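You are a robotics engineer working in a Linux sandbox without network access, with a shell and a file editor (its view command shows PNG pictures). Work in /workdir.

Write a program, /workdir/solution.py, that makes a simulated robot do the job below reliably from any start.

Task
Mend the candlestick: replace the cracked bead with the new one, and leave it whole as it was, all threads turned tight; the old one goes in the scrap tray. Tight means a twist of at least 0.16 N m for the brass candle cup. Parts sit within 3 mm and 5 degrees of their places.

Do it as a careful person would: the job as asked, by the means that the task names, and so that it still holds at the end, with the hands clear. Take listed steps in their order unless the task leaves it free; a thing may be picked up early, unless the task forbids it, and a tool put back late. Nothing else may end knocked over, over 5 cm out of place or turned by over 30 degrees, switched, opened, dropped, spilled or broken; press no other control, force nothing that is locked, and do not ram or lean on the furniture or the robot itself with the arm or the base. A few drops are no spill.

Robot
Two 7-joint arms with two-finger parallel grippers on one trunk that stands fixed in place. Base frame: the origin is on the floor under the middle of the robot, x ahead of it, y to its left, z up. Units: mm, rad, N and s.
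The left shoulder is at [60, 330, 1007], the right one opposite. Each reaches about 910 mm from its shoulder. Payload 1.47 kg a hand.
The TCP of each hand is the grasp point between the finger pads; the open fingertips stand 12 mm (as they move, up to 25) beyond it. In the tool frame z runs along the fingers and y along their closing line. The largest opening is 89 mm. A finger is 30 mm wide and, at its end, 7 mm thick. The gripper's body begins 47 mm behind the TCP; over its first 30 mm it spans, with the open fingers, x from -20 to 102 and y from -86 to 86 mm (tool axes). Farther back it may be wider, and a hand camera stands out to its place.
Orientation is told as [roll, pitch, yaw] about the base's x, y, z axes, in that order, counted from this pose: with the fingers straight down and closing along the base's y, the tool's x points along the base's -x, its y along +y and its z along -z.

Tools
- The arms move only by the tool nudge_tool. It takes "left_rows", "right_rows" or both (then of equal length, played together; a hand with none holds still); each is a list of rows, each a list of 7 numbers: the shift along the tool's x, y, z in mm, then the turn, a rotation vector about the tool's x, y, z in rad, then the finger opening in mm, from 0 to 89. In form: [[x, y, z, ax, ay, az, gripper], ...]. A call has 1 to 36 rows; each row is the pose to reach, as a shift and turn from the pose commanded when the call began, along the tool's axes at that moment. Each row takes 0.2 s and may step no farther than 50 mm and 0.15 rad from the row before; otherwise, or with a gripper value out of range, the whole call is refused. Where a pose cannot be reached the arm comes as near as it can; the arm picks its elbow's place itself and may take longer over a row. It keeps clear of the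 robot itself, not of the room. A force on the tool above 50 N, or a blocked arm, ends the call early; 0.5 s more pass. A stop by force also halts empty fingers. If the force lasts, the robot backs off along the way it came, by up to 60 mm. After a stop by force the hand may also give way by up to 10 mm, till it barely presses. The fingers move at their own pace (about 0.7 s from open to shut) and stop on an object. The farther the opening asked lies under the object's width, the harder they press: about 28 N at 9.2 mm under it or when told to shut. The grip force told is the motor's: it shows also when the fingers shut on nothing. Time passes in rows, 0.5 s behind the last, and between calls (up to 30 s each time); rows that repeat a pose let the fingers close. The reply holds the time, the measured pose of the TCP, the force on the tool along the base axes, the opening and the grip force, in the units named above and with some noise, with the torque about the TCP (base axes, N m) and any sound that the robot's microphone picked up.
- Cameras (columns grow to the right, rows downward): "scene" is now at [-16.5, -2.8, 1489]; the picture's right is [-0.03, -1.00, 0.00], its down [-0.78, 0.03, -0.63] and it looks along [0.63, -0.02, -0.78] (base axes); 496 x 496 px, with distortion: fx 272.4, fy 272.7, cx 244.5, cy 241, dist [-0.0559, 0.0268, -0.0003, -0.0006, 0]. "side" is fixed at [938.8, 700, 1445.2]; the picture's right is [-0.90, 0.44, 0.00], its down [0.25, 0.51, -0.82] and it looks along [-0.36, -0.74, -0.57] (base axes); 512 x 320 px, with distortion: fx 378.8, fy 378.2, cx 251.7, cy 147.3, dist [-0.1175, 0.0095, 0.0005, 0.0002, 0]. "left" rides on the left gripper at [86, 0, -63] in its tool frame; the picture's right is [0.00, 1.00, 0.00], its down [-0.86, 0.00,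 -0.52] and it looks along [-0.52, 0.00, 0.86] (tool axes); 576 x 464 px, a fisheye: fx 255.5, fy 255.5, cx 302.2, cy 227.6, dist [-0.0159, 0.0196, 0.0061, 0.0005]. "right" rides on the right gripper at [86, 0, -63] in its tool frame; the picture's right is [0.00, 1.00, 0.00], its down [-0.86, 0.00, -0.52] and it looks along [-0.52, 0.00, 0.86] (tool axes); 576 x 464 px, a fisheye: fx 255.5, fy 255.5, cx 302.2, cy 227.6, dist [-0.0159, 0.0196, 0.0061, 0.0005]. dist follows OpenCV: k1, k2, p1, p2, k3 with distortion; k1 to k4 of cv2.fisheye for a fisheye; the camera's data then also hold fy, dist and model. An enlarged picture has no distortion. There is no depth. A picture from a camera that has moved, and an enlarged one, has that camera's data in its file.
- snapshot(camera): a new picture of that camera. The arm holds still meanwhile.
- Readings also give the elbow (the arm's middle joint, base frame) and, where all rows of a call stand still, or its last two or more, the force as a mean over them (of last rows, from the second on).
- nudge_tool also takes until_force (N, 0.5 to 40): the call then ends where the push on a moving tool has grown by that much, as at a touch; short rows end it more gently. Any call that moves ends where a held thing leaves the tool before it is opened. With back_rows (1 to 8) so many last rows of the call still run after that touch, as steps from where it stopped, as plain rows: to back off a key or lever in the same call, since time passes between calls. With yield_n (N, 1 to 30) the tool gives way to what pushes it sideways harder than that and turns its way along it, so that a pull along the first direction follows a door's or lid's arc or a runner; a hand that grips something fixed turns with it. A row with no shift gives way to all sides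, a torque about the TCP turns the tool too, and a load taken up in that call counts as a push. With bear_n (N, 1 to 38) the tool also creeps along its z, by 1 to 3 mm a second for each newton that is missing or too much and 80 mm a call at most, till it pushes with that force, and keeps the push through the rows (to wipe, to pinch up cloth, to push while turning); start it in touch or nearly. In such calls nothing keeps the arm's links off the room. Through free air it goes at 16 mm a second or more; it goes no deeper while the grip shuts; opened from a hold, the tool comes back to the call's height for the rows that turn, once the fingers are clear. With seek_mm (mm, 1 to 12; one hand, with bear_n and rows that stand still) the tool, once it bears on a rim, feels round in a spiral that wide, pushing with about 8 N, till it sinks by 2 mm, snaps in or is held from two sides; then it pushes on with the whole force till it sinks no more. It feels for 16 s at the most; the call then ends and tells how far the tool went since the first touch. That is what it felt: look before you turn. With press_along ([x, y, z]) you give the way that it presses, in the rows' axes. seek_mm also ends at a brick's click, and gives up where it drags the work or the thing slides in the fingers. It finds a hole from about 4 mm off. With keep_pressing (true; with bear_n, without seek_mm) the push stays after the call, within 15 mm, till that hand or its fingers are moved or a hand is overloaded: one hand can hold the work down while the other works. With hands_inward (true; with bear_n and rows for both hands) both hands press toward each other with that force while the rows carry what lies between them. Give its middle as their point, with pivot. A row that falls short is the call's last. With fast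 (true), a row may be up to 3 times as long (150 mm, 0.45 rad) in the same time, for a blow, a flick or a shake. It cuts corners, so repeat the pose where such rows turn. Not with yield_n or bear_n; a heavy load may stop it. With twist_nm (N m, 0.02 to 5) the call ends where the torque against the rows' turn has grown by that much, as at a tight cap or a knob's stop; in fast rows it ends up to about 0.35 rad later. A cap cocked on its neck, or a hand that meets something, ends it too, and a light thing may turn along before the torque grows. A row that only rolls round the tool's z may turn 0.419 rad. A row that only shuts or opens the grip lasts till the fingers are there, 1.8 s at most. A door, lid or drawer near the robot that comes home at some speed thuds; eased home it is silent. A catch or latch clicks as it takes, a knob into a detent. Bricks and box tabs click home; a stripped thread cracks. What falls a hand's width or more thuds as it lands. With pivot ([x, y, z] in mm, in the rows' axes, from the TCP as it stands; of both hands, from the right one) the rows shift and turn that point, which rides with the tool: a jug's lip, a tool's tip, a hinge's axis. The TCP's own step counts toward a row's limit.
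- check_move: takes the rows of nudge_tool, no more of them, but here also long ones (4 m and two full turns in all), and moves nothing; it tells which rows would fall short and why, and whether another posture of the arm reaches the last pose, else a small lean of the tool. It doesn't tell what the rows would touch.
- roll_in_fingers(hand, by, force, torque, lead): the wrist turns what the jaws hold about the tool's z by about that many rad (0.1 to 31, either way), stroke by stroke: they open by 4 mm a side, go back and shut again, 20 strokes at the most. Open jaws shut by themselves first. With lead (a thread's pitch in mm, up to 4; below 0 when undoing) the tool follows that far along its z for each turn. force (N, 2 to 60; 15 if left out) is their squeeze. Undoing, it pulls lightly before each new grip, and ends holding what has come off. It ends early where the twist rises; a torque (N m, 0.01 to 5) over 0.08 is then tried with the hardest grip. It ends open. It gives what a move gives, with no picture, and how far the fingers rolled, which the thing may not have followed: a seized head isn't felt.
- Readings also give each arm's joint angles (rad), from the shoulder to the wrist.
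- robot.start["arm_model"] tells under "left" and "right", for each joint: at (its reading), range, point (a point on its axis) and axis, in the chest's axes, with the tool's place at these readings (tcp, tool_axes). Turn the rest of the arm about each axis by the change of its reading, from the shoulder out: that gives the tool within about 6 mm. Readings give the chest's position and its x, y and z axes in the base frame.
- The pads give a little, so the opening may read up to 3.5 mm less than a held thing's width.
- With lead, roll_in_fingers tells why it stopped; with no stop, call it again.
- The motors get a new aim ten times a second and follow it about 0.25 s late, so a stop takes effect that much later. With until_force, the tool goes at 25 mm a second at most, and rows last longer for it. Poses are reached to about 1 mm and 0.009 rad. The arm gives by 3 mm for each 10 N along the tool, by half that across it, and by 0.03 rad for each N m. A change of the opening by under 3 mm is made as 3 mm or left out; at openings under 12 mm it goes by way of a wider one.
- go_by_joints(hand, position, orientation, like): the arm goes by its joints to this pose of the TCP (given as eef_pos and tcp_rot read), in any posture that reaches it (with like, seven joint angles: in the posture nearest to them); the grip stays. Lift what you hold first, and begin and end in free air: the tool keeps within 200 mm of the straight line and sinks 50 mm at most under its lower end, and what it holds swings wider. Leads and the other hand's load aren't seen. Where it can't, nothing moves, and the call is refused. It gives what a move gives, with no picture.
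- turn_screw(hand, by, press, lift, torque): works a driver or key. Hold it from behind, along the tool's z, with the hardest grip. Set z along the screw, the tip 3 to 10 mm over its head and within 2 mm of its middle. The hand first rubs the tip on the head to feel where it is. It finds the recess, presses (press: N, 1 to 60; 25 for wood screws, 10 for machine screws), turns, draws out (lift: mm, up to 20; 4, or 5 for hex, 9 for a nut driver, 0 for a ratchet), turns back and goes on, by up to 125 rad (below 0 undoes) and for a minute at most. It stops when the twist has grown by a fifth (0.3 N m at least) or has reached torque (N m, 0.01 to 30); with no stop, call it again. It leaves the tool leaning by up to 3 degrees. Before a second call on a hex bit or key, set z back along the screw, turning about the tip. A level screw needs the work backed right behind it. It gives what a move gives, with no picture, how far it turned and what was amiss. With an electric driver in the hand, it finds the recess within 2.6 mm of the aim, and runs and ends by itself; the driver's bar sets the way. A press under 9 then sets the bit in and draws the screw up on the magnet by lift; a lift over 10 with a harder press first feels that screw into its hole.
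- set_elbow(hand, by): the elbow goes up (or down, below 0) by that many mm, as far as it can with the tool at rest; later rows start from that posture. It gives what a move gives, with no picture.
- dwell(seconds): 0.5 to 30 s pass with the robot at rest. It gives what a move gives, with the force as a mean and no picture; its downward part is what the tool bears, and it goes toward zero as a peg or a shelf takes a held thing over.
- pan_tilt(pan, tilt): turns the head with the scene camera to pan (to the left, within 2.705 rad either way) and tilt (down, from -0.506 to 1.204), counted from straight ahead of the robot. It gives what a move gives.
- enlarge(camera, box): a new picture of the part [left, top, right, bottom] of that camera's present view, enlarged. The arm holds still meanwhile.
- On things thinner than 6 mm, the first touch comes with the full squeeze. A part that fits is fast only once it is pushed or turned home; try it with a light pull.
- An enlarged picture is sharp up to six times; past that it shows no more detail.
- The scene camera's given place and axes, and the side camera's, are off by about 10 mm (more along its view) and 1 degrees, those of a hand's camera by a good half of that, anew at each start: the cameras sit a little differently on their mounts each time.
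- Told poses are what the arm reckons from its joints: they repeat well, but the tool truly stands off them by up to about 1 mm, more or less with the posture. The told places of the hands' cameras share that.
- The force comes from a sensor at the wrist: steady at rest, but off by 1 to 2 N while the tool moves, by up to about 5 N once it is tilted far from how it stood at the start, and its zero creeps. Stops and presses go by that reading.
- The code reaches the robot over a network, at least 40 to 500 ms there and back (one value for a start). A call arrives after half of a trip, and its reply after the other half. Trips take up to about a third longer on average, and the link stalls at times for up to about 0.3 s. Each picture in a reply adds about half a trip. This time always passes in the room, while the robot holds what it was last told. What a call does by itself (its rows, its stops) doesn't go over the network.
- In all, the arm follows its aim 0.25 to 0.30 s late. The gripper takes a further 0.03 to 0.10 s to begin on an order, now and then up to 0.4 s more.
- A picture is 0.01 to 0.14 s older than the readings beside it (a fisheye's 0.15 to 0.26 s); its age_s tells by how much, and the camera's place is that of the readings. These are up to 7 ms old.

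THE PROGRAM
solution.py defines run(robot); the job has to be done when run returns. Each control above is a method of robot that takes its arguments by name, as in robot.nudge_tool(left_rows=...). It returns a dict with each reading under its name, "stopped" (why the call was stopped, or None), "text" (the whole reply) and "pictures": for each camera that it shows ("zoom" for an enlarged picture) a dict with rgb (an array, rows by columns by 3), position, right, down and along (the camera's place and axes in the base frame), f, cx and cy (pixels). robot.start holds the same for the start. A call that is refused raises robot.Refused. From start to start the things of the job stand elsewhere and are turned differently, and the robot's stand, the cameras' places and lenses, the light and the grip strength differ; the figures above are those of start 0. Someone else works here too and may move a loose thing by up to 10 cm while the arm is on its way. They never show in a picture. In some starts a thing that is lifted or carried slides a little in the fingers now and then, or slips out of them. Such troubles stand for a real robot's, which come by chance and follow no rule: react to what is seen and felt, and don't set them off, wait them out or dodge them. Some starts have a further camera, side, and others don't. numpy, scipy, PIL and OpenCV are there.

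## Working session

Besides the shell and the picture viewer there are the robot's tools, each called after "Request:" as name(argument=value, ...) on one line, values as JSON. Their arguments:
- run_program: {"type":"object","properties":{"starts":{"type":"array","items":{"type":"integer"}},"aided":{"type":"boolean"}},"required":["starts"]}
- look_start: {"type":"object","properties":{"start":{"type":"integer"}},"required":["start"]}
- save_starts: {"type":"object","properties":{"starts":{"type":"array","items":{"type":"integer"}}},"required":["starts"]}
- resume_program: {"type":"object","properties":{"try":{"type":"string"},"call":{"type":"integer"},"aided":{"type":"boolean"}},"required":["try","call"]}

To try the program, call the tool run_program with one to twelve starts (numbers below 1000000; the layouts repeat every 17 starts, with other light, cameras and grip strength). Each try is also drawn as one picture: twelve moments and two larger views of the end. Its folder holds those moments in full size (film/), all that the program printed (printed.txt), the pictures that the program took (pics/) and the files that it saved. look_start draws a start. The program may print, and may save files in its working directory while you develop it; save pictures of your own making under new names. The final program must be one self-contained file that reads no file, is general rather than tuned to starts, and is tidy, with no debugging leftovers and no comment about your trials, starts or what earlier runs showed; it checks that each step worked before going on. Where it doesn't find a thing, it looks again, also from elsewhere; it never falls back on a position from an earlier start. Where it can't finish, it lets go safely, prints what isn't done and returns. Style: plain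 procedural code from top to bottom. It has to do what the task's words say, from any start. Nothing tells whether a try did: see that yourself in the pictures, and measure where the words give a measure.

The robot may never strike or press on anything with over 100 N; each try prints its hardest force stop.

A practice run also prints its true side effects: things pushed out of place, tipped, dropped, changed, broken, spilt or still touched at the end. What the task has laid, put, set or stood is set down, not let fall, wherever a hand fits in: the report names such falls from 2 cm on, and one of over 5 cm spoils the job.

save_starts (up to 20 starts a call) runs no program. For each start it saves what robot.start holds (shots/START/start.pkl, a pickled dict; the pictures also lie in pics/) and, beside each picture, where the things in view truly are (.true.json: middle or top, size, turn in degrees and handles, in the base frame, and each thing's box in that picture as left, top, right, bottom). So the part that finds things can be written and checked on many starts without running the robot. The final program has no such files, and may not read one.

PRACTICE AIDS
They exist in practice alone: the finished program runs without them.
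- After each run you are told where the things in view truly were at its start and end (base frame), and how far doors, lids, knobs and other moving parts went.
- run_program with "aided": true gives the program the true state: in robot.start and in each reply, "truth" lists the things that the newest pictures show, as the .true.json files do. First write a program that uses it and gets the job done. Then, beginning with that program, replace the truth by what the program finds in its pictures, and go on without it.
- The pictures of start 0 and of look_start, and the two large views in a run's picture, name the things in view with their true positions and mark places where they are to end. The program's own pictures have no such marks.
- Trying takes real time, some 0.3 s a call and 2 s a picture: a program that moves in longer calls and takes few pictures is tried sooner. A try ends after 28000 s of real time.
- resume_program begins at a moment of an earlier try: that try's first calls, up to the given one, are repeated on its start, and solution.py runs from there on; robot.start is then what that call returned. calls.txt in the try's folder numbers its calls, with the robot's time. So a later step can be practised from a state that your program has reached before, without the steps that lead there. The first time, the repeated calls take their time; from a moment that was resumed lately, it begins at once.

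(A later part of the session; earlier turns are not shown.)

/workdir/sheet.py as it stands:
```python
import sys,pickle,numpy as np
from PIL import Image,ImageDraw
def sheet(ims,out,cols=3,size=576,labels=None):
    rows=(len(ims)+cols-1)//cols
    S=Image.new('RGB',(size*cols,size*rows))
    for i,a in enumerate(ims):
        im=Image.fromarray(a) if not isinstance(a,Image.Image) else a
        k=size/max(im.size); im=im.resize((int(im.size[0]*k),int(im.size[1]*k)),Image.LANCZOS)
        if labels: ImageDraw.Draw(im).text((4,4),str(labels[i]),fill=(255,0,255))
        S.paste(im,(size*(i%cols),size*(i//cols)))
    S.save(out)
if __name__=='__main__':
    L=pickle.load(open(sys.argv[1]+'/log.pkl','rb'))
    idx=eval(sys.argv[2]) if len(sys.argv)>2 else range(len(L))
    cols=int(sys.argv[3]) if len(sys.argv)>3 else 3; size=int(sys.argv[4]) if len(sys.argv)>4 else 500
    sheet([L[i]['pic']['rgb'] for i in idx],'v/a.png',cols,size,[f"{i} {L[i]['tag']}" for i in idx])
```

View /workdir/v/a.png

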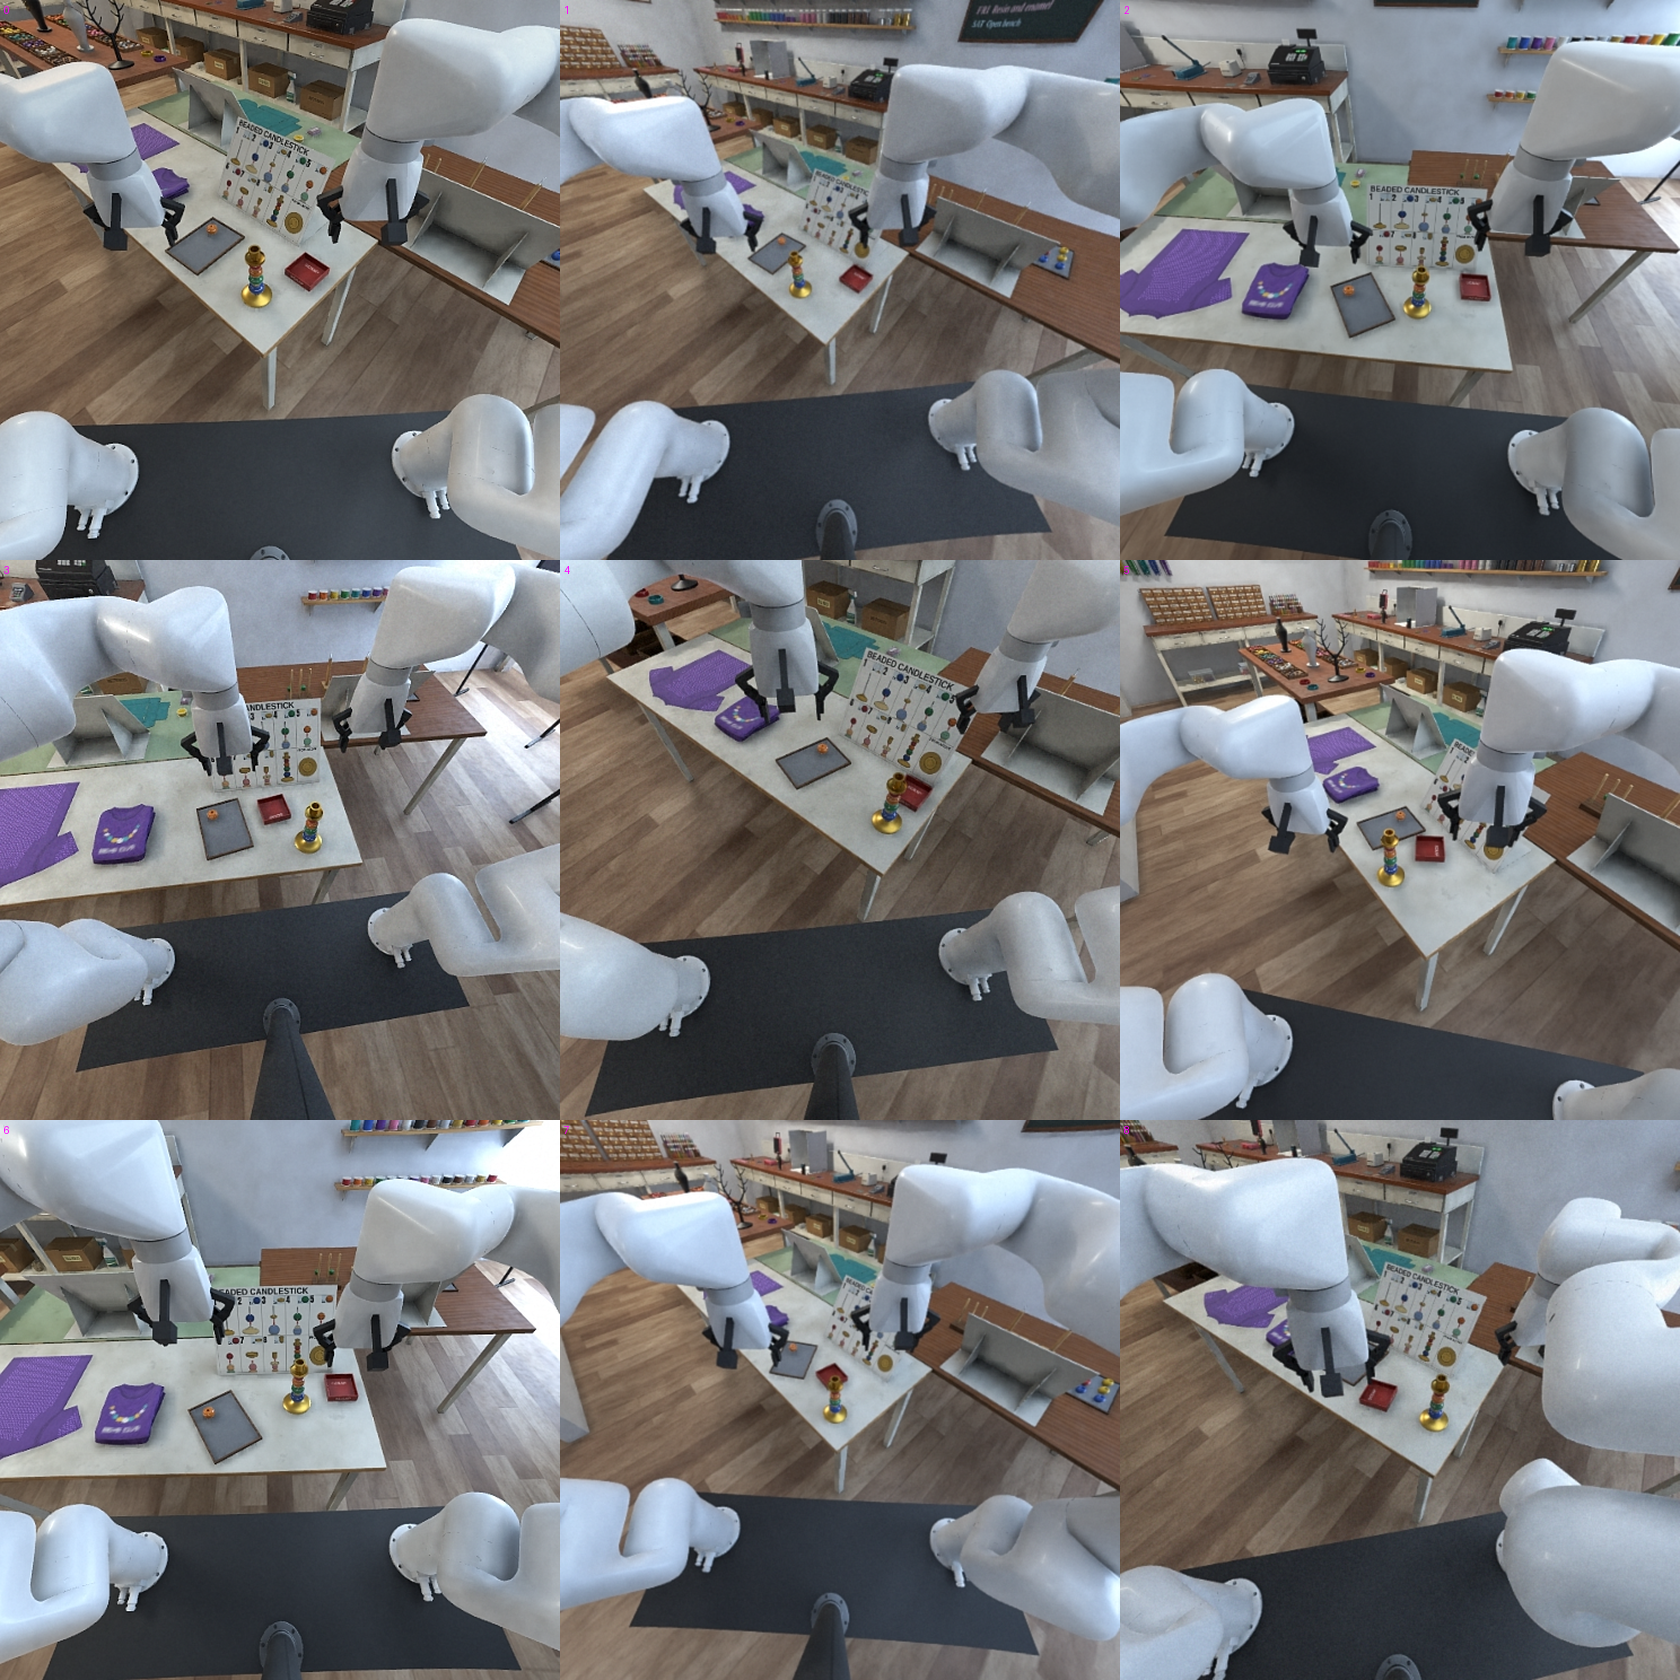

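```bash
cd /workdir; python3 - <<'E'
import pickle
for r in ('003','008','009','010'):
    L=pickle.load(open(f'runs/{r}_start0/log.pkl','rb'))
    print(r,[(i,l['tag'],l['hand'][0]) for i,l in enumerate(L)])
for s in range(17):
    d=pickle.load(open(f'shots/{s}/start.pkl','rb'))
    print(s,d['left_joint angles'],d['right_joint angles'],d['right_elbow'])
E
python3 sheet.py runs/003_start0 "[0,2,5,8,11,12,13,14,15]" 3 500
```

```text
003 [(0, 'wide', 'r'), (1, 'cup', 'r'), (2, 'wide', 'r'), (3, 'cup', 'r'), (4, 'wide', 'r'), (5, 'cup', 'r'), (6, 'wide', 'r'), (7, 'cup', 'r'), (8, 'wide', 'r'), (9, 'cup', 'r'), (10, 'wide', 'r'), (11, 'cup', 'r'), (12, 'wide', 'r'), (13, 'cup', 'r'), (14, 'wide', 'r'), (15, 'cup', 'r'), (16, 'fingers', 'r'), (17, 'fingers', 'r'), (18, 'fingers', 'r'), (19, 'fingers', 'r'), (20, 'fingers', 'r')]
008 [(0, '', 's'), (1, 'cup over rod', 'r'), (2, 'rod', 'r'), (3, 'cup in hand', 'r'), (4, '', 's')]
009 [(0, 'side 755', 'l'), (1, 'side 790', 'l'), (2, 'side 830', 'l'), (3, 'side 865', 'l'), (4, 'side 900', 'l'), (5, 'side 940', 'l'), (6, 'laid', 'r'), (7, '', 's'), (8, 'pan on rod', 'r'), (9, 'pan gripped', 'r'), (10, 'pan gripped', 'l'), (11, 'pan lifted', 'r'), (12, 'pan lifted', 'l'), (13, 'laid', 'r'), (14, '', 's'), (15, 'red on rod', 'r'), (16, 'red gripped', 'r'), (17, 'red gripped', 'l'), (18, 'red lifted', 'r'), (19, 'red lifted', 'l'), (20, 'laid', 'r'), (21, '', 's'), (22, 'cracked on rod', 'r'), (23, 'cracked gripped', 'r'), (24, 'cracked gripped', 'l'), (25, 'cracked lifted', 'r'), (26, 'cracked lifted', 'l'), (27, 'laid', 'r'), (28, '', 's'), (29, 'bare', 'r'), (30, 'bare', 'l')]
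010 [(0, 'cracked hover', 'r'), (1, 'cracked hover', 'l'), (2, 'cracked in', 'l'), (3, '', 's'), (4, 'red hover', 'r'), (5, 'red hover', 'l'), (6, 'red in', 'l'), (7, '', 's'), (8, 'pan hover', 'r'), (9, 'pan hover', 'l'), (10, 'pan in', 'l'), (11, '', 's'), (12, 'cup hover', 'r'), (13, 'cup hover', 'l'), (14, 'cup in', 'l'), (15, '', 's')]
0 [1.237, -0.539, -0.691, 2.061, -0.335, 1.515, -2.503] [1.058, -0.497, -0.384, 1.962, -0.182, 1.646, -2.44] [29.1, -423.9, 1288.0]
1 [1.621, -0.651, -0.867, 1.915, -0.482, 1.676, -2.327] [1.073, -0.4, -0.382, 1.854, -0.147, 1.662, -2.436] [43.9, -400.1, 1295.8]
2 [1.07, -0.534, -0.408, 2.107, -0.204, 1.532, -2.423] [1.126, -0.497, -0.424, 1.887, -0.199, 1.712, -2.423] [36.9, -426.9, 1287.0]
3 [0.644, -0.15, 0.058, 1.831, 0.01, 1.461, -2.44] [1.559, -0.778, -0.881, 1.984, -0.576, 1.693, -2.374] [98.2, -512.0, 1238.8]
4 [0.422, 0.136, 0.258, 1.405, -0.035, 1.604, -2.464] [1.403, -0.733, -1.077, 1.92, -0.632, 1.613, -2.714] [75.9, -512.8, 1240.9]
5 [0.881, -0.62, -0.489, 2.194, -0.276, 1.511, -2.653] [0.661, -0.162, 0.019, 1.702, 0.002, 1.602, -2.463] [63.0, -327.0, 1305.1]
6 [1.187, -0.403, -0.459, 1.801, -0.178, 1.703, -2.405] [0.995, -0.48, -0.349, 2.061, -0.159, 1.536, -2.452] [25.0, -416.9, 1290.1]
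7 [1.25, -0.602, -0.501, 1.977, -0.278, 1.702, -2.353] [0.846, -0.244, -0.187, 1.7, -0.044, 1.681, -2.48] [54.0, -351.8, 1303.8]
8 [0.613, -0.243, 0.209, 1.78, 0.051, 1.599, -2.325] [-1.07, -0.73, 0.653, 2.173, 0.417, 1.587, 2.595] [8.9, -171.0, 1253.1]
9 [0.84, -0.269, -0.175, 1.866, -0.047, 1.541, -2.468] [1.492, -0.822, -0.771, 2.056, -0.541, 1.717, -2.316] [81.9, -521.1, 1234.0]
10 [0.892, -0.309, -0.234, 1.812, -0.07, 1.628, -2.478] [1.079, -0.614, -0.417, 2.121, -0.236, 1.593, -2.417] [17.0, -454.0, 1274.1]
11 [0.916, -0.503, -0.298, 2.068, -0.143, 1.559, -2.489] [1.141, -0.597, -0.435, 1.969, -0.243, 1.723, -2.405] [28.1, -453.1, 1275.9]
12 [0.887, -0.288, -0.218, 1.918, -0.061, 1.504, -2.459] [1.169, -0.524, -0.452, 1.894, -0.222, 1.724, -2.403] [40.1, -436.0, 1284.0]
13 [0.777, -0.197, -0.101, 1.721, -0.019, 1.618, -2.464] [1.171, -0.738, -0.433, 1.995, -0.295, 1.826, -2.375] [17.0, -487.9, 1256.0]
14 [0.77, -0.175, -0.087, 1.684, -0.014, 1.63, -2.457] [1.066, -0.527, -0.403, 2.087, -0.201, 1.55, -2.424] [27.0, -433.0, 1284.2]
15 [0.728, -0.304, -0.291, 2.047, -0.087, 1.388, -2.677] [1.063, -0.471, -0.396, 2.059, -0.175, 1.524, -2.428] [34.1, -418.0, 1289.9]
16 [0.923, -0.415, -0.284, 2.011, -0.113, 1.531, -2.475] [1.171, -0.504, -0.456, 1.927, -0.215, 1.674, -2.4] [42.0, -431.1, 1286.1]
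```

View /workdir/v/a.png

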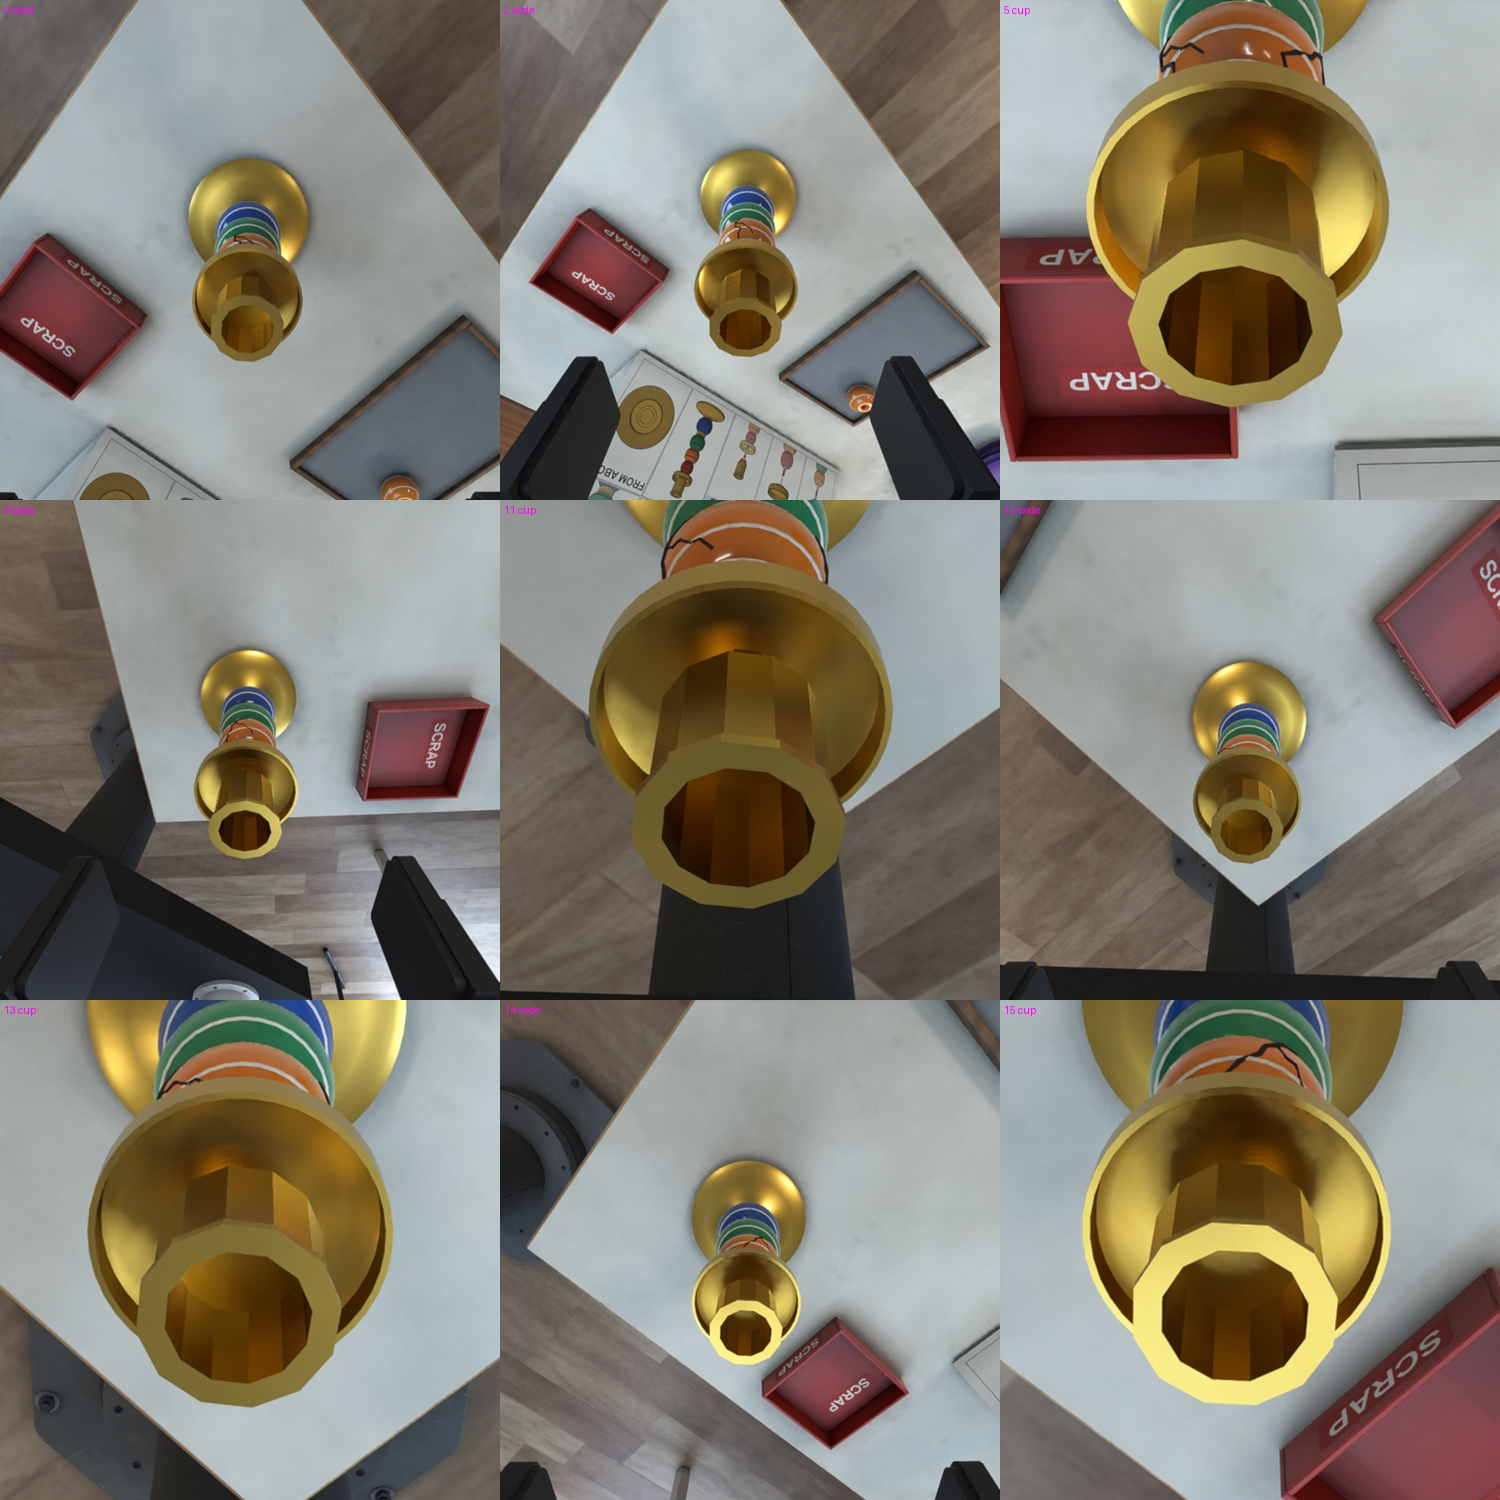

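```bash
cd /workdir; python3 - <<'E'
import pickle
from sheet import sheet
A=pickle.load(open('runs/003_start0/log.pkl','rb'));B=pickle.load(open('runs/009_start0/log.pkl','rb'));C=pickle.load(open('runs/010_start0/log.pkl','rb'));D=pickle.load(open('runs/008_start0/log.pkl','rb'))
L=[A[16],A[18],A[20],D[3],B[11],B[18],B[25],B[29],C[0],B[6],B[13],B[20]]
sheet([l['pic']['rgb'] for l in L],'v/a.png',4,450,[l['tag'] for l in L])
E
```

```text
(no output)
```

View /workdir/v/a.png

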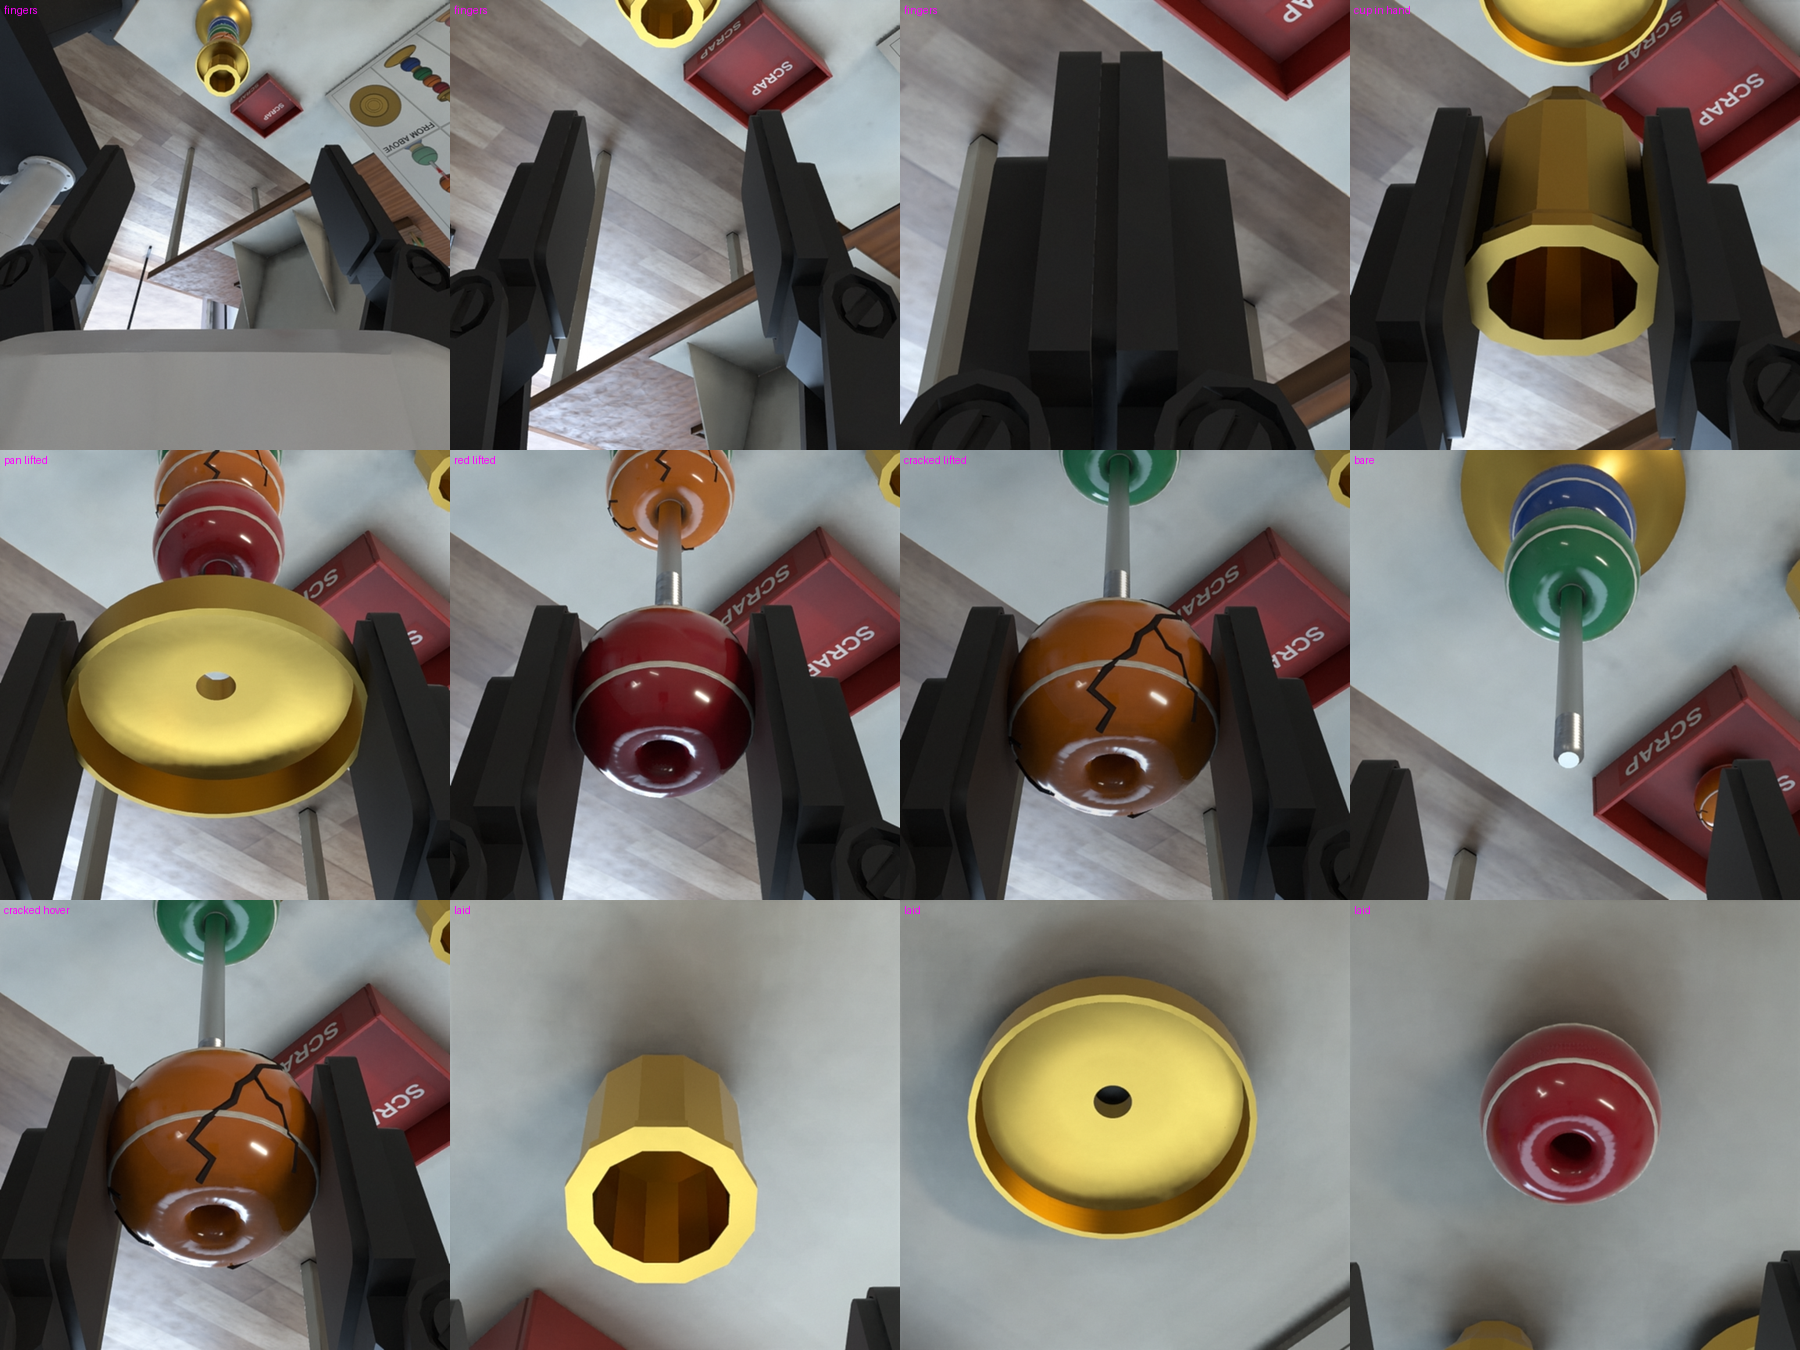

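```bash
cd /workdir; python3 - <<'E'
import pickle,json,glob,numpy as np
from scipy.spatial.transform import Rotation as Rot
R0=np.diag([-1.,1,-1])
for s in range(17):
    d=pickle.load(open(f'shots/{s}/start.pkl','rb'))
    T={}
    for f in glob.glob(f'shots/{s}/pics/*.true.json'):
        for t in json.load(open(f))['things']:
            if 'centre' in t or t['name'] not in T: T[t['name']]=t
    out=f'{s} '
    for h in ('left','right'):
        c=d['pictures'][h]; R=Rot.from_euler('xyz',d[h+'_tcp_rot']).as_matrix()@R0
        out+=f"{np.round(R.T@(np.array(c['position'])-d[h+'_eef_pos']),1)} {np.round(R.T@c['along'],3)} f{c['f']} {c['rgb'].shape[:2]} "
    c=d['pictures']['scene']; out+=f"| {c['position']} f{c['f']} {c['rgb'].shape[:2]}"
    if 'leaflet' in T:
        L=T['leaflet']; a=np.radians(L['yaw']); ex=np.array([np.cos(a),np.sin(a)]); n=np.array([ex[1],-ex[0]])
        for k in ('candlestick foot','new bead','scrap tray'):
            if k in T:
                p=np.array(T[k].get('centre',T[k].get('top'))[:2])-L['centre'][:2]; out+=f' {k[:3]}({p@ex:.0f},{p@n-96:.0f})'
    print(out)
L=pickle.load(open('runs/003_start0/log.pkl','rb'))
for i in (0,1,16): print({k:v for k,v in L[i]['pic'].items() if k!='rgb'},L[i].get('box'),L[i]['S']['right_eef_pos'],L[i]['S']['right_tcp_rot'])
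E
cat runs/015_start0/printed.txt | head -20 | cut -c1-400; ls runs/015_start0
```

```text
0 [ 85.3   0.4 -62.6] [-0.518  0.002  0.855] f255.5 (464, 576) [ 86.6   1.1 -63. ] [-0.518  0.002  0.855] f255.5 (464, 576) | [ -16.5   -2.8 1489. ] f272.4 (496, 496)
1 [ 85.5  -0.1 -62.7] [-0.517 -0.001  0.856] f255.5 (464, 576) [ 85.9   0.8 -63. ] [-0.517  0.     0.856] f255.5 (464, 576) | [ -15.3   -8.1 1491. ] f203.3 (496, 496)
2 [ 87.4  -0.1 -62.5] [-0.518  0.     0.856] f255.5 (464, 576) [ 86.4  -0.9 -62.7] [-0.518 -0.001  0.855] f255.5 (464, 576) | [ -14.7    7.5 1491.8] f227.8 (496, 496)
3 [ 86.1  -1.1 -62.6] [-0.517 -0.004  0.856] f255.5 (464, 576) [ 85.2   0.1 -62.8] [-0.517 -0.003  0.856] f255.5 (464, 576) | [ -24.7  -10.2 1480.3] f217.9 (496, 496) can(110,264) new(-211,120) scr(9,120)
4 [ 86.8  -1.2 -62.5] [-0.518 -0.001  0.856] f255.5 (464, 576) [ 85.5  -0.6 -62.9] [-0.516 -0.002  0.856] f255.5 (464, 576) | [ -25.9   -8.3 1478.7] f249.0 (496, 496) can(164,215) new(-187,110) scr(165,78)
5 [ 86.   -1.  -62.9] [-0.516  0.002  0.857] f255.5 (464, 576) [ 85.4   0.  -62.9] [-0.515  0.001  0.857] f255.5 (464, 576) | [ -10.4   16.5 1500.1] f257.6 (496, 496)
6 [ 87.2   0.4 -62.7] [-0.517  0.     0.856] f255.5 (464, 576) [ 87.   -0.6 -63.1] [-0.517  0.002  0.856] f255.5 (464, 576) | [ -17.3   -2.3 1488. ] f239.0 (496, 496)
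7 [ 86.3  -1.5 -62.6] [-0.517  0.001  0.856] f255.5 (464, 576) [ 84.8  -0.2 -62.8] [-0.517  0.001  0.856] f255.5 (464, 576) | [ -16.9    2.7 1488.5] f210.8 (496, 496)
8 [ 87.2  -0.2 -62.4] [-0.517 -0.002  0.856] f255.5 (464, 576) [ 85.9  -0.8 -63. ] [-0.517 -0.001  0.856] f255.5 (464, 576) | [ -16.4  -14.9 1490.9] f242.2 (496, 496)
9 [ 85.8   1.1 -62.6] [-0.517 -0.001  0.856] f255.5 (464, 576) [ 87.    0.4 -62.9] [-0.517 -0.     0.856] f255.5 (464, 576) | [ -13.5   -4.7 1493.3] f244.6 (496, 496)
10 [ 86.3   0.8 -61.6] [-0.518  0.001  0.855] f255.5 (464, 576) [ 87.    0.4 -63. ] [-0.518  0.001  0.856] f255.5 (464, 576) | [ -14.1   -6.1 1492.5] f219.0 (496, 496)
11 [ 85.    0.3 -62.8] [-0.517  0.001  0.856] f255.5 (464, 576) [ 86.2   1.  -62.8] [-0.517  0.     0.856] f255.5 (464, 576) | [-2.3100e+01 -4.0000e-01  1.4813e+03] f201.1 (496, 496)
12 [ 87.   -0.4 -62.9] [-0.516 -0.001  0.856] f255.5 (464, 576) [ 85.6  -0.7 -63.1] [-0.516  0.001  0.857] f255.5 (464, 576) | [ -19.   -20.1 1488.9] f271.4 (496, 496)
13 [ 84.9  -0.4 -62.5] [-0.519 -0.     0.855] f255.5 (464, 576) [ 85.5   0.9 -62.9] [-0.518 -0.001  0.855] f255.5 (464, 576) | [ -17.5  -11.8 1488.7] f244.4 (496, 496)
14 [ 87.3  -0.4 -62.3] [-0.516 -0.001  0.856] f255.5 (464, 576) [ 86.1  -1.1 -62.9] [-0.518 -0.001  0.856] f255.5 (464, 576) | [ -18.4   -6.4 1486.9] f247.1 (496, 496)
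15 [ 86.6   0.7 -62.7] [-0.518  0.001  0.856] f255.5 (464, 576) [ 85.4  -0.1 -60.7] [-0.518  0.001  0.855] f255.5 (464, 576) | [ -17.9  -10.3 1488. ] f229.4 (496, 496)
16 [ 85.8   1.2 -62.8] [-0.518 -0.001  0.855] f255.5 (464, 576) [ 87.2   0.4 -62.7] [-0.518 -0.001  0.856] f255.5 (464, 576) | [ -10.7   -5.3 1497.5] f210.9 (496, 496)
{'position': array([ 425.6,   20.4, 1121.9]), 'right': array([-0.0015,  1.    ,  0.008 ]), 'down': array([ 0.8554, -0.0028,  0.5179]), 'along': array([ 0.518 ,  0.0076, -0.8554]), 'f': 541.7, 'cx': 293.0, 'cy': 435.2, 'age_s': 0.197} [192, 67, 409, 285] [512.0, 20.0, 1059.1] [0.007, 0.0, 0.0]
{'position': array([ 425.6,   20.4, 1121.9]), 'right': array([-0.0014,  1.    ,  0.0079]), 'down': array([ 0.8553, -0.0028,  0.518 ]), 'along': array([ 0.518 ,  0.0075, -0.8553]), 'f': 1455.9, 'cx': 295.4, 'cy': 509.0, 'age_s': 0.217} [253, 143, 349, 239] [512.0, 20.0, 1059.1] [0.007, 0.0, 0.0]
{'position': array([ 515.4,  107.4, 1101.3]), 'right': array([ 0.9996, -0.0269,  0.0049]), 'down': array([-0.0254, -0.8538,  0.5199]), 'along': array([-0.0098, -0.5199, -0.8542]), 'f': 271.1, 'cx': 289.6, 'cy': 119.3, 'age_s': 0.222} [144, 152, 459, 464] [513.7, 20.5, 1039.2] [0.005, -0.004, -1.599]
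hello t 597.5 [515.7, 18.9, 938.0] [0.002, -0.007, 3.061] F [0.0, 0.9, 0.0] T [-0.12, 0.01, 0.01] w 42.0 g 0.0 q [0.517, 0.38, 0.161, 1.632, -0.061, 1.141, 0.771]   []
move t 602.6 [515.0, 18.6, 941.7] [0.004, -0.002, -0.594] F [0.3, 0.2, 0.3] T [-0.02, 0.05, 0.01] w 42.0 g 0.1 q [0.206, 0.412, 0.541, 1.637, -0.229, 1.152, -1.747]   []
move t 604.2 [329.8, 199.1, 949.6] [-0.002, -0.801, -0.696] F [-0.1, -0.4, -0.4] T [-0.02, -0.06, 0.0] w 0.0 g 19.5 q [0.129, -0.653, -0.302, 2.871, -2.239, -0.515, -1.581]   []
move t 607.7 [330.0, 201.4, 900.4] [-0.698, 0.004, 0.97] F [0.1, -0.1, -0.4] T [-0.01, -0.03, -0.02] w 0.0 g 19.0 q [-0.227, -0.569, 0.044, 2.988, -1.899, -0.527, -0.269]   []
move t 609.8 [442.8, 67.9, 828.7] [-0.7, -0.002, 0.972] F [0.1, -0.2, -0.6] T [-0.01, -0.05, -0.01] w 0.0 g 19.2 q [-0.068, 0.225, 0.766, 2.752, 0.367, -0.51, -1.929]   []
move t 612.9 [474.8, 46.7, 785.6] [-0.702, -0.004, 0.972] F [0.0, -0.2, -0.4] T [-0.01, -0.05, -0.01] w 0.0 g 19.2 q [0.098, 0.489, 0.613, 2.58, 0.433, -0.62, -2.072]   []
move t 615.5 [474.1, 47.0, 772.0] [-0.704, -0.004, 0.97] F [-0.2, 0.4, -0.1] T [0.01, -0.04, 0.0] w 0.0 g 18.6 q [0.106, 0.546, 0.595, 2.569, 0.405, -0.663, -2.07] STOP stopped in row 10 (left hand): the force on the tool changed by as much as was asked; the commanded pose now lies on the row's line, as far along as the tool got []
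     ["stopped in row 10 (left hand): the force on the tool changed by as much as was asked; the commanded pose now lies on the row's line, as far along as the tool got"]
hold t 617.9 [474.0, 46.8, 771.8] [-0.712, -0.002, 0.969] F [-5.6, 4.0, 15.3] T [0.0, -0.14, -0.01] w 0.0 g 18.7 q [0.105, 0.555, 0.593, 2.569, 0.393, -0.679, -2.065]   []
      TRUE candlestick foot [515.0, 19.0, 825.0] 161.0 0 [740.0, 911.0] {}
      TRUE brass candle cup [515.0, 19.0, 920.0] -49.0 0 [901.0, 939.0] {}
      TRUE candlestick foot [515.0, 19.0, 825.0] 161.0 0 [740.0, 911.0] {}
      TRUE brass candle cup [515.0, 19.0, 920.0] -49.0 0 [901.0, 939.0] {}
grip t 619.7 [514.6, 18.8, 942.1] [0.003, -0.002, -0.595] F [-1.8, -0.2, 0.2] T [-0.16, 0.1, 0.04] w 27.6 g 28.0 q [0.206, 0.412, 0.541, 1.637, -0.229, 1.152, -1.745]   []
turn t 621.2 [514.5, 18.9, 942.1] [0.002, -0.002, -0.686] F [1.1, 0.4, -0.2] T [-0.07, 0.02, 0.26] w 27.6 g 28.3 q [0.218, 0.41, 0.525, 1.637, -0.222, 1.154, -1.658]   []
      TRUE candlestick foot [515.0, 19.0, 825.0] 160.0 0 [740.0, 911.0] {}
      TRUE brass candle cup [515.0, 19.0, 920.0] -53.0 0 [901.0, 939.0] {}
turn t 623.0 [514.3, 18.7, 942.0] [0.002, -0.002, -0.784] F [-2.2, -0.7, 0.0] T [-0.03, 0.01, 0.25] w 27.6 g 27.8 q [0.23, 0.408, 0.511, 1.635, -0.216, 1.154, -1.564]   []
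      TRUE candlestick foot [515.0, 19.0, 825.0] 160.0 0 [740.0, 911.0] {}
      TRUE brass candle cup [515.0, 19.0, 920.0] -59.0 0 [901.0, 939.0] {}
calls.txt
film
film.png
log.pkl
pics
printed.txt
solution.py
```

```bash
cd /workdir; python3 - <<'E'
import pickle,numpy as np
from scipy.spatial.transform import Rotation as Rot
R0=np.diag([-1.,1,-1])
for r in ('003','009'):
  L=pickle.load(open(f'runs/{r}_start0/log.pkl','rb'))
  for l in L[::2]:
    h=l['hand']
    if h not in('left','right'): continue
    c=l['pic']; R=Rot.from_euler('xyz',l['S'][h+'_tcp_rot']).as_matrix()@R0; p=np.array(l['S'][h+'_eef_pos'])
    d=c['position']-p-R@[86,0,-63]
    print(h,p,l['S'][h+'_tcp_rot'],'base',d.round(1),'tool',(R.T@d).round(1),(R.T@c['along']).round(4),(R.T@c['right']).round(4))
E
```

```text
right [ 512.    20.  1059.1] [0.007, 0.0, 0.0] base [-0.4  0.8 -0.2] tool [0.4 0.8 0.2] [-0.518   0.0016  0.8554] [ 0.0015  1.     -0.001 ]
right [513.1  20.1 978.6] [-0.002, 0.0, 0.0] base [-0.5  0.5 -0.6] tool [0.5 0.5 0.6] [-0.518   0.0018  0.8554] [ 7.0e-04  1.0e+00 -1.7e-03]
right [512.8  19.9 978.7] [0.0, -0.002, -0.803] base [-0.6  0.8 -0.1] tool [1.  0.2 0.1] [-0.5171  0.0022  0.856 ] [ 3.e-03  1.e+00 -7.e-04]
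right [512.8  20.3 979.2] [-0.001, -0.003, -1.595] base [-0.2  0.9 -0.1] tool [ 0.9 -0.3  0.1] [-5.163e-01  8.000e-04  8.564e-01] [ 1.1e-03  1.0e+00 -3.0e-04]
right [513.2  20.  979.2] [-0.002, 0.004, -2.403] base [-0.5  0.9 -0. ] tool [ 0.2 -1.   0. ] [-5.160e-01  7.000e-04  8.566e-01] [2.0000e-03 1.0001e+00 5.0000e-04]
right [513.8  19.8 979.1] [-0.002, -0.002, -3.102] base [-0.6  0.6 -0.6] tool [-0.5 -0.6  0.6] [-5.164e-01 -2.000e-04  8.563e-01] [0.0015 1.     0.0011]
right [ 512.    19.6 1038.9] [-0.004, -0.002, -3.1] base [-0.2  1.   0.1] tool [-0.1 -1.  -0.1] [-5.160e-01  8.000e-04  8.566e-01] [ 1.1e-03  1.0e+00 -2.0e-04]
right [ 513.8   20.4 1039.1] [0.004, -0.004, -1.597] base [-0.5  0.8 -0.4] tool [ 0.8 -0.5  0.3] [-0.5163  0.001   0.8564] [ 6.000e-04  9.999e-01 -8.000e-04]
right [ 513.7   20.5 1039.2] [0.005, -0.004, -1.599] base [-0.4  0.7 -0.6] tool [ 0.7 -0.4  0.5] [-5.165e-01  6.000e-04  8.563e-01] [1.3e-03 1.0e+00 1.0e-04]
right [ 513.7   20.5 1039.2] [0.005, -0.004, -1.599] base [-0.4  0.7 -0.5] tool [ 0.7 -0.4  0.4] [-5.164e-01  6.000e-04  8.563e-01] [1.3e-03 1.0e+00 1.0e-04]
right [ 513.7   20.5 1039.2] [0.005, -0.004, -1.599] base [-0.4  0.7 -0.6] tool [ 0.7 -0.4  0.5] [-5.164e-01  6.000e-04  8.563e-01] [1.3e-03 1.0e+00 1.0e-04]
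left [415.  129.3 934.8] [-0.002, -1.031, -0.801] base [ 0.9  1.  -0.5] tool [0.5 1.3 0.2] [-0.5173  0.001   0.8559] [ 0.      1.     -0.0012]
left [415.  129.3 934.8] [-0.002, -1.031, -0.801] base [ 0.9  1.  -0.5] tool [0.5 1.3 0.2] [-0.5173  0.001   0.8559] [-0.      1.0001 -0.0012]
left [415.  129.3 934.8] [-0.002, -1.031, -0.801] base [ 0.9  1.  -0.5] tool [0.5 1.3 0.2] [-0.5173  0.001   0.8559] [ 0.      1.     -0.0012]
right [619.5 -20.4 836.6] [0.0, -0.002, -1.595] base [0.  0.6 0.4] tool [ 0.6  0.  -0.4] [-0.5152  0.001   0.857 ] [ 8.e-04  1.e+00 -7.e-04]
right [515.   19.9 960.2] [-0.003, 0.002, -1.597] base [-0.4  0.9 -0.5] tool [ 0.8 -0.5  0.5] [-5.154e-01  6.000e-04  8.570e-01] [1.6e-03 1.0e+00 2.0e-04]
left [415.  129.4 934.8] [-0.002, -1.031, -0.801] base [ 0.9  0.9 -0.5] tool [0.4 1.2 0.3] [-0.5173  0.001   0.8559] [-0.      1.0001 -0.0012]
left [415.  129.4 934.7] [-0.002, -1.032, -0.799] base [ 1.   1.  -0.3] tool [0.3 1.4 0.1] [-0.5165 -0.0012  0.8564] [-1.e-03  1.e+00  7.e-04]
right [514.3  17.8 896.8] [0.0, -0.002, -1.602] base [-0.4  0.9 -0.2] tool [ 0.9 -0.4  0.2] [-5.160e-01  2.000e-04  8.566e-01] [1.1e-03 1.0e+00 5.0e-04]
right [514.5  19.2 949.1] [0.0, -0.002, -1.602] base [-0.3  1.  -0.4] tool [ 1.  -0.3  0.4] [-5.156e-01  4.000e-04  8.567e-01] [1.e-03 1.e+00 1.e-04]
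right [640.3  50.2 827.1] [0.003, -0.005, -1.602] base [0.1 1.2 1.1] tool [ 1.2  0.1 -1.1] [-5.160e-01  8.000e-04  8.566e-01] [-1.e-04  1.e+00 -1.e-03]
right [515.   18.9 959.4] [-0.002, -0.005, -1.604] base [-0.8  1.1  0.3] tool [ 1.1 -0.8 -0.3] [-0.5168  0.0021  0.8561] [ 0.002   1.     -0.0012]
left [415.  129.4 934.8] [-0.002, -1.031, -0.8] base [ 1.   0.9 -0.5] tool [0.4 1.3 0.3] [-0.5173 -0.      0.8559] [-5.0000e-04  1.0001e+00 -3.0000e-04]
left [415.  129.4 934.8] [-0.002, -1.032, -0.801] base [ 0.9  0.9 -0.4] tool [0.4 1.2 0.2] [-0.5165  0.001   0.8564] [ 0.      1.     -0.0012]
left [415.  129.4 934.8] [-0.004, -1.032, -0.799] base [ 0.9  0.9 -0.4] tool [0.4 1.3 0.2] [-5.165e-01  7.000e-04  8.564e-01] [-0.001   1.     -0.0015]
```

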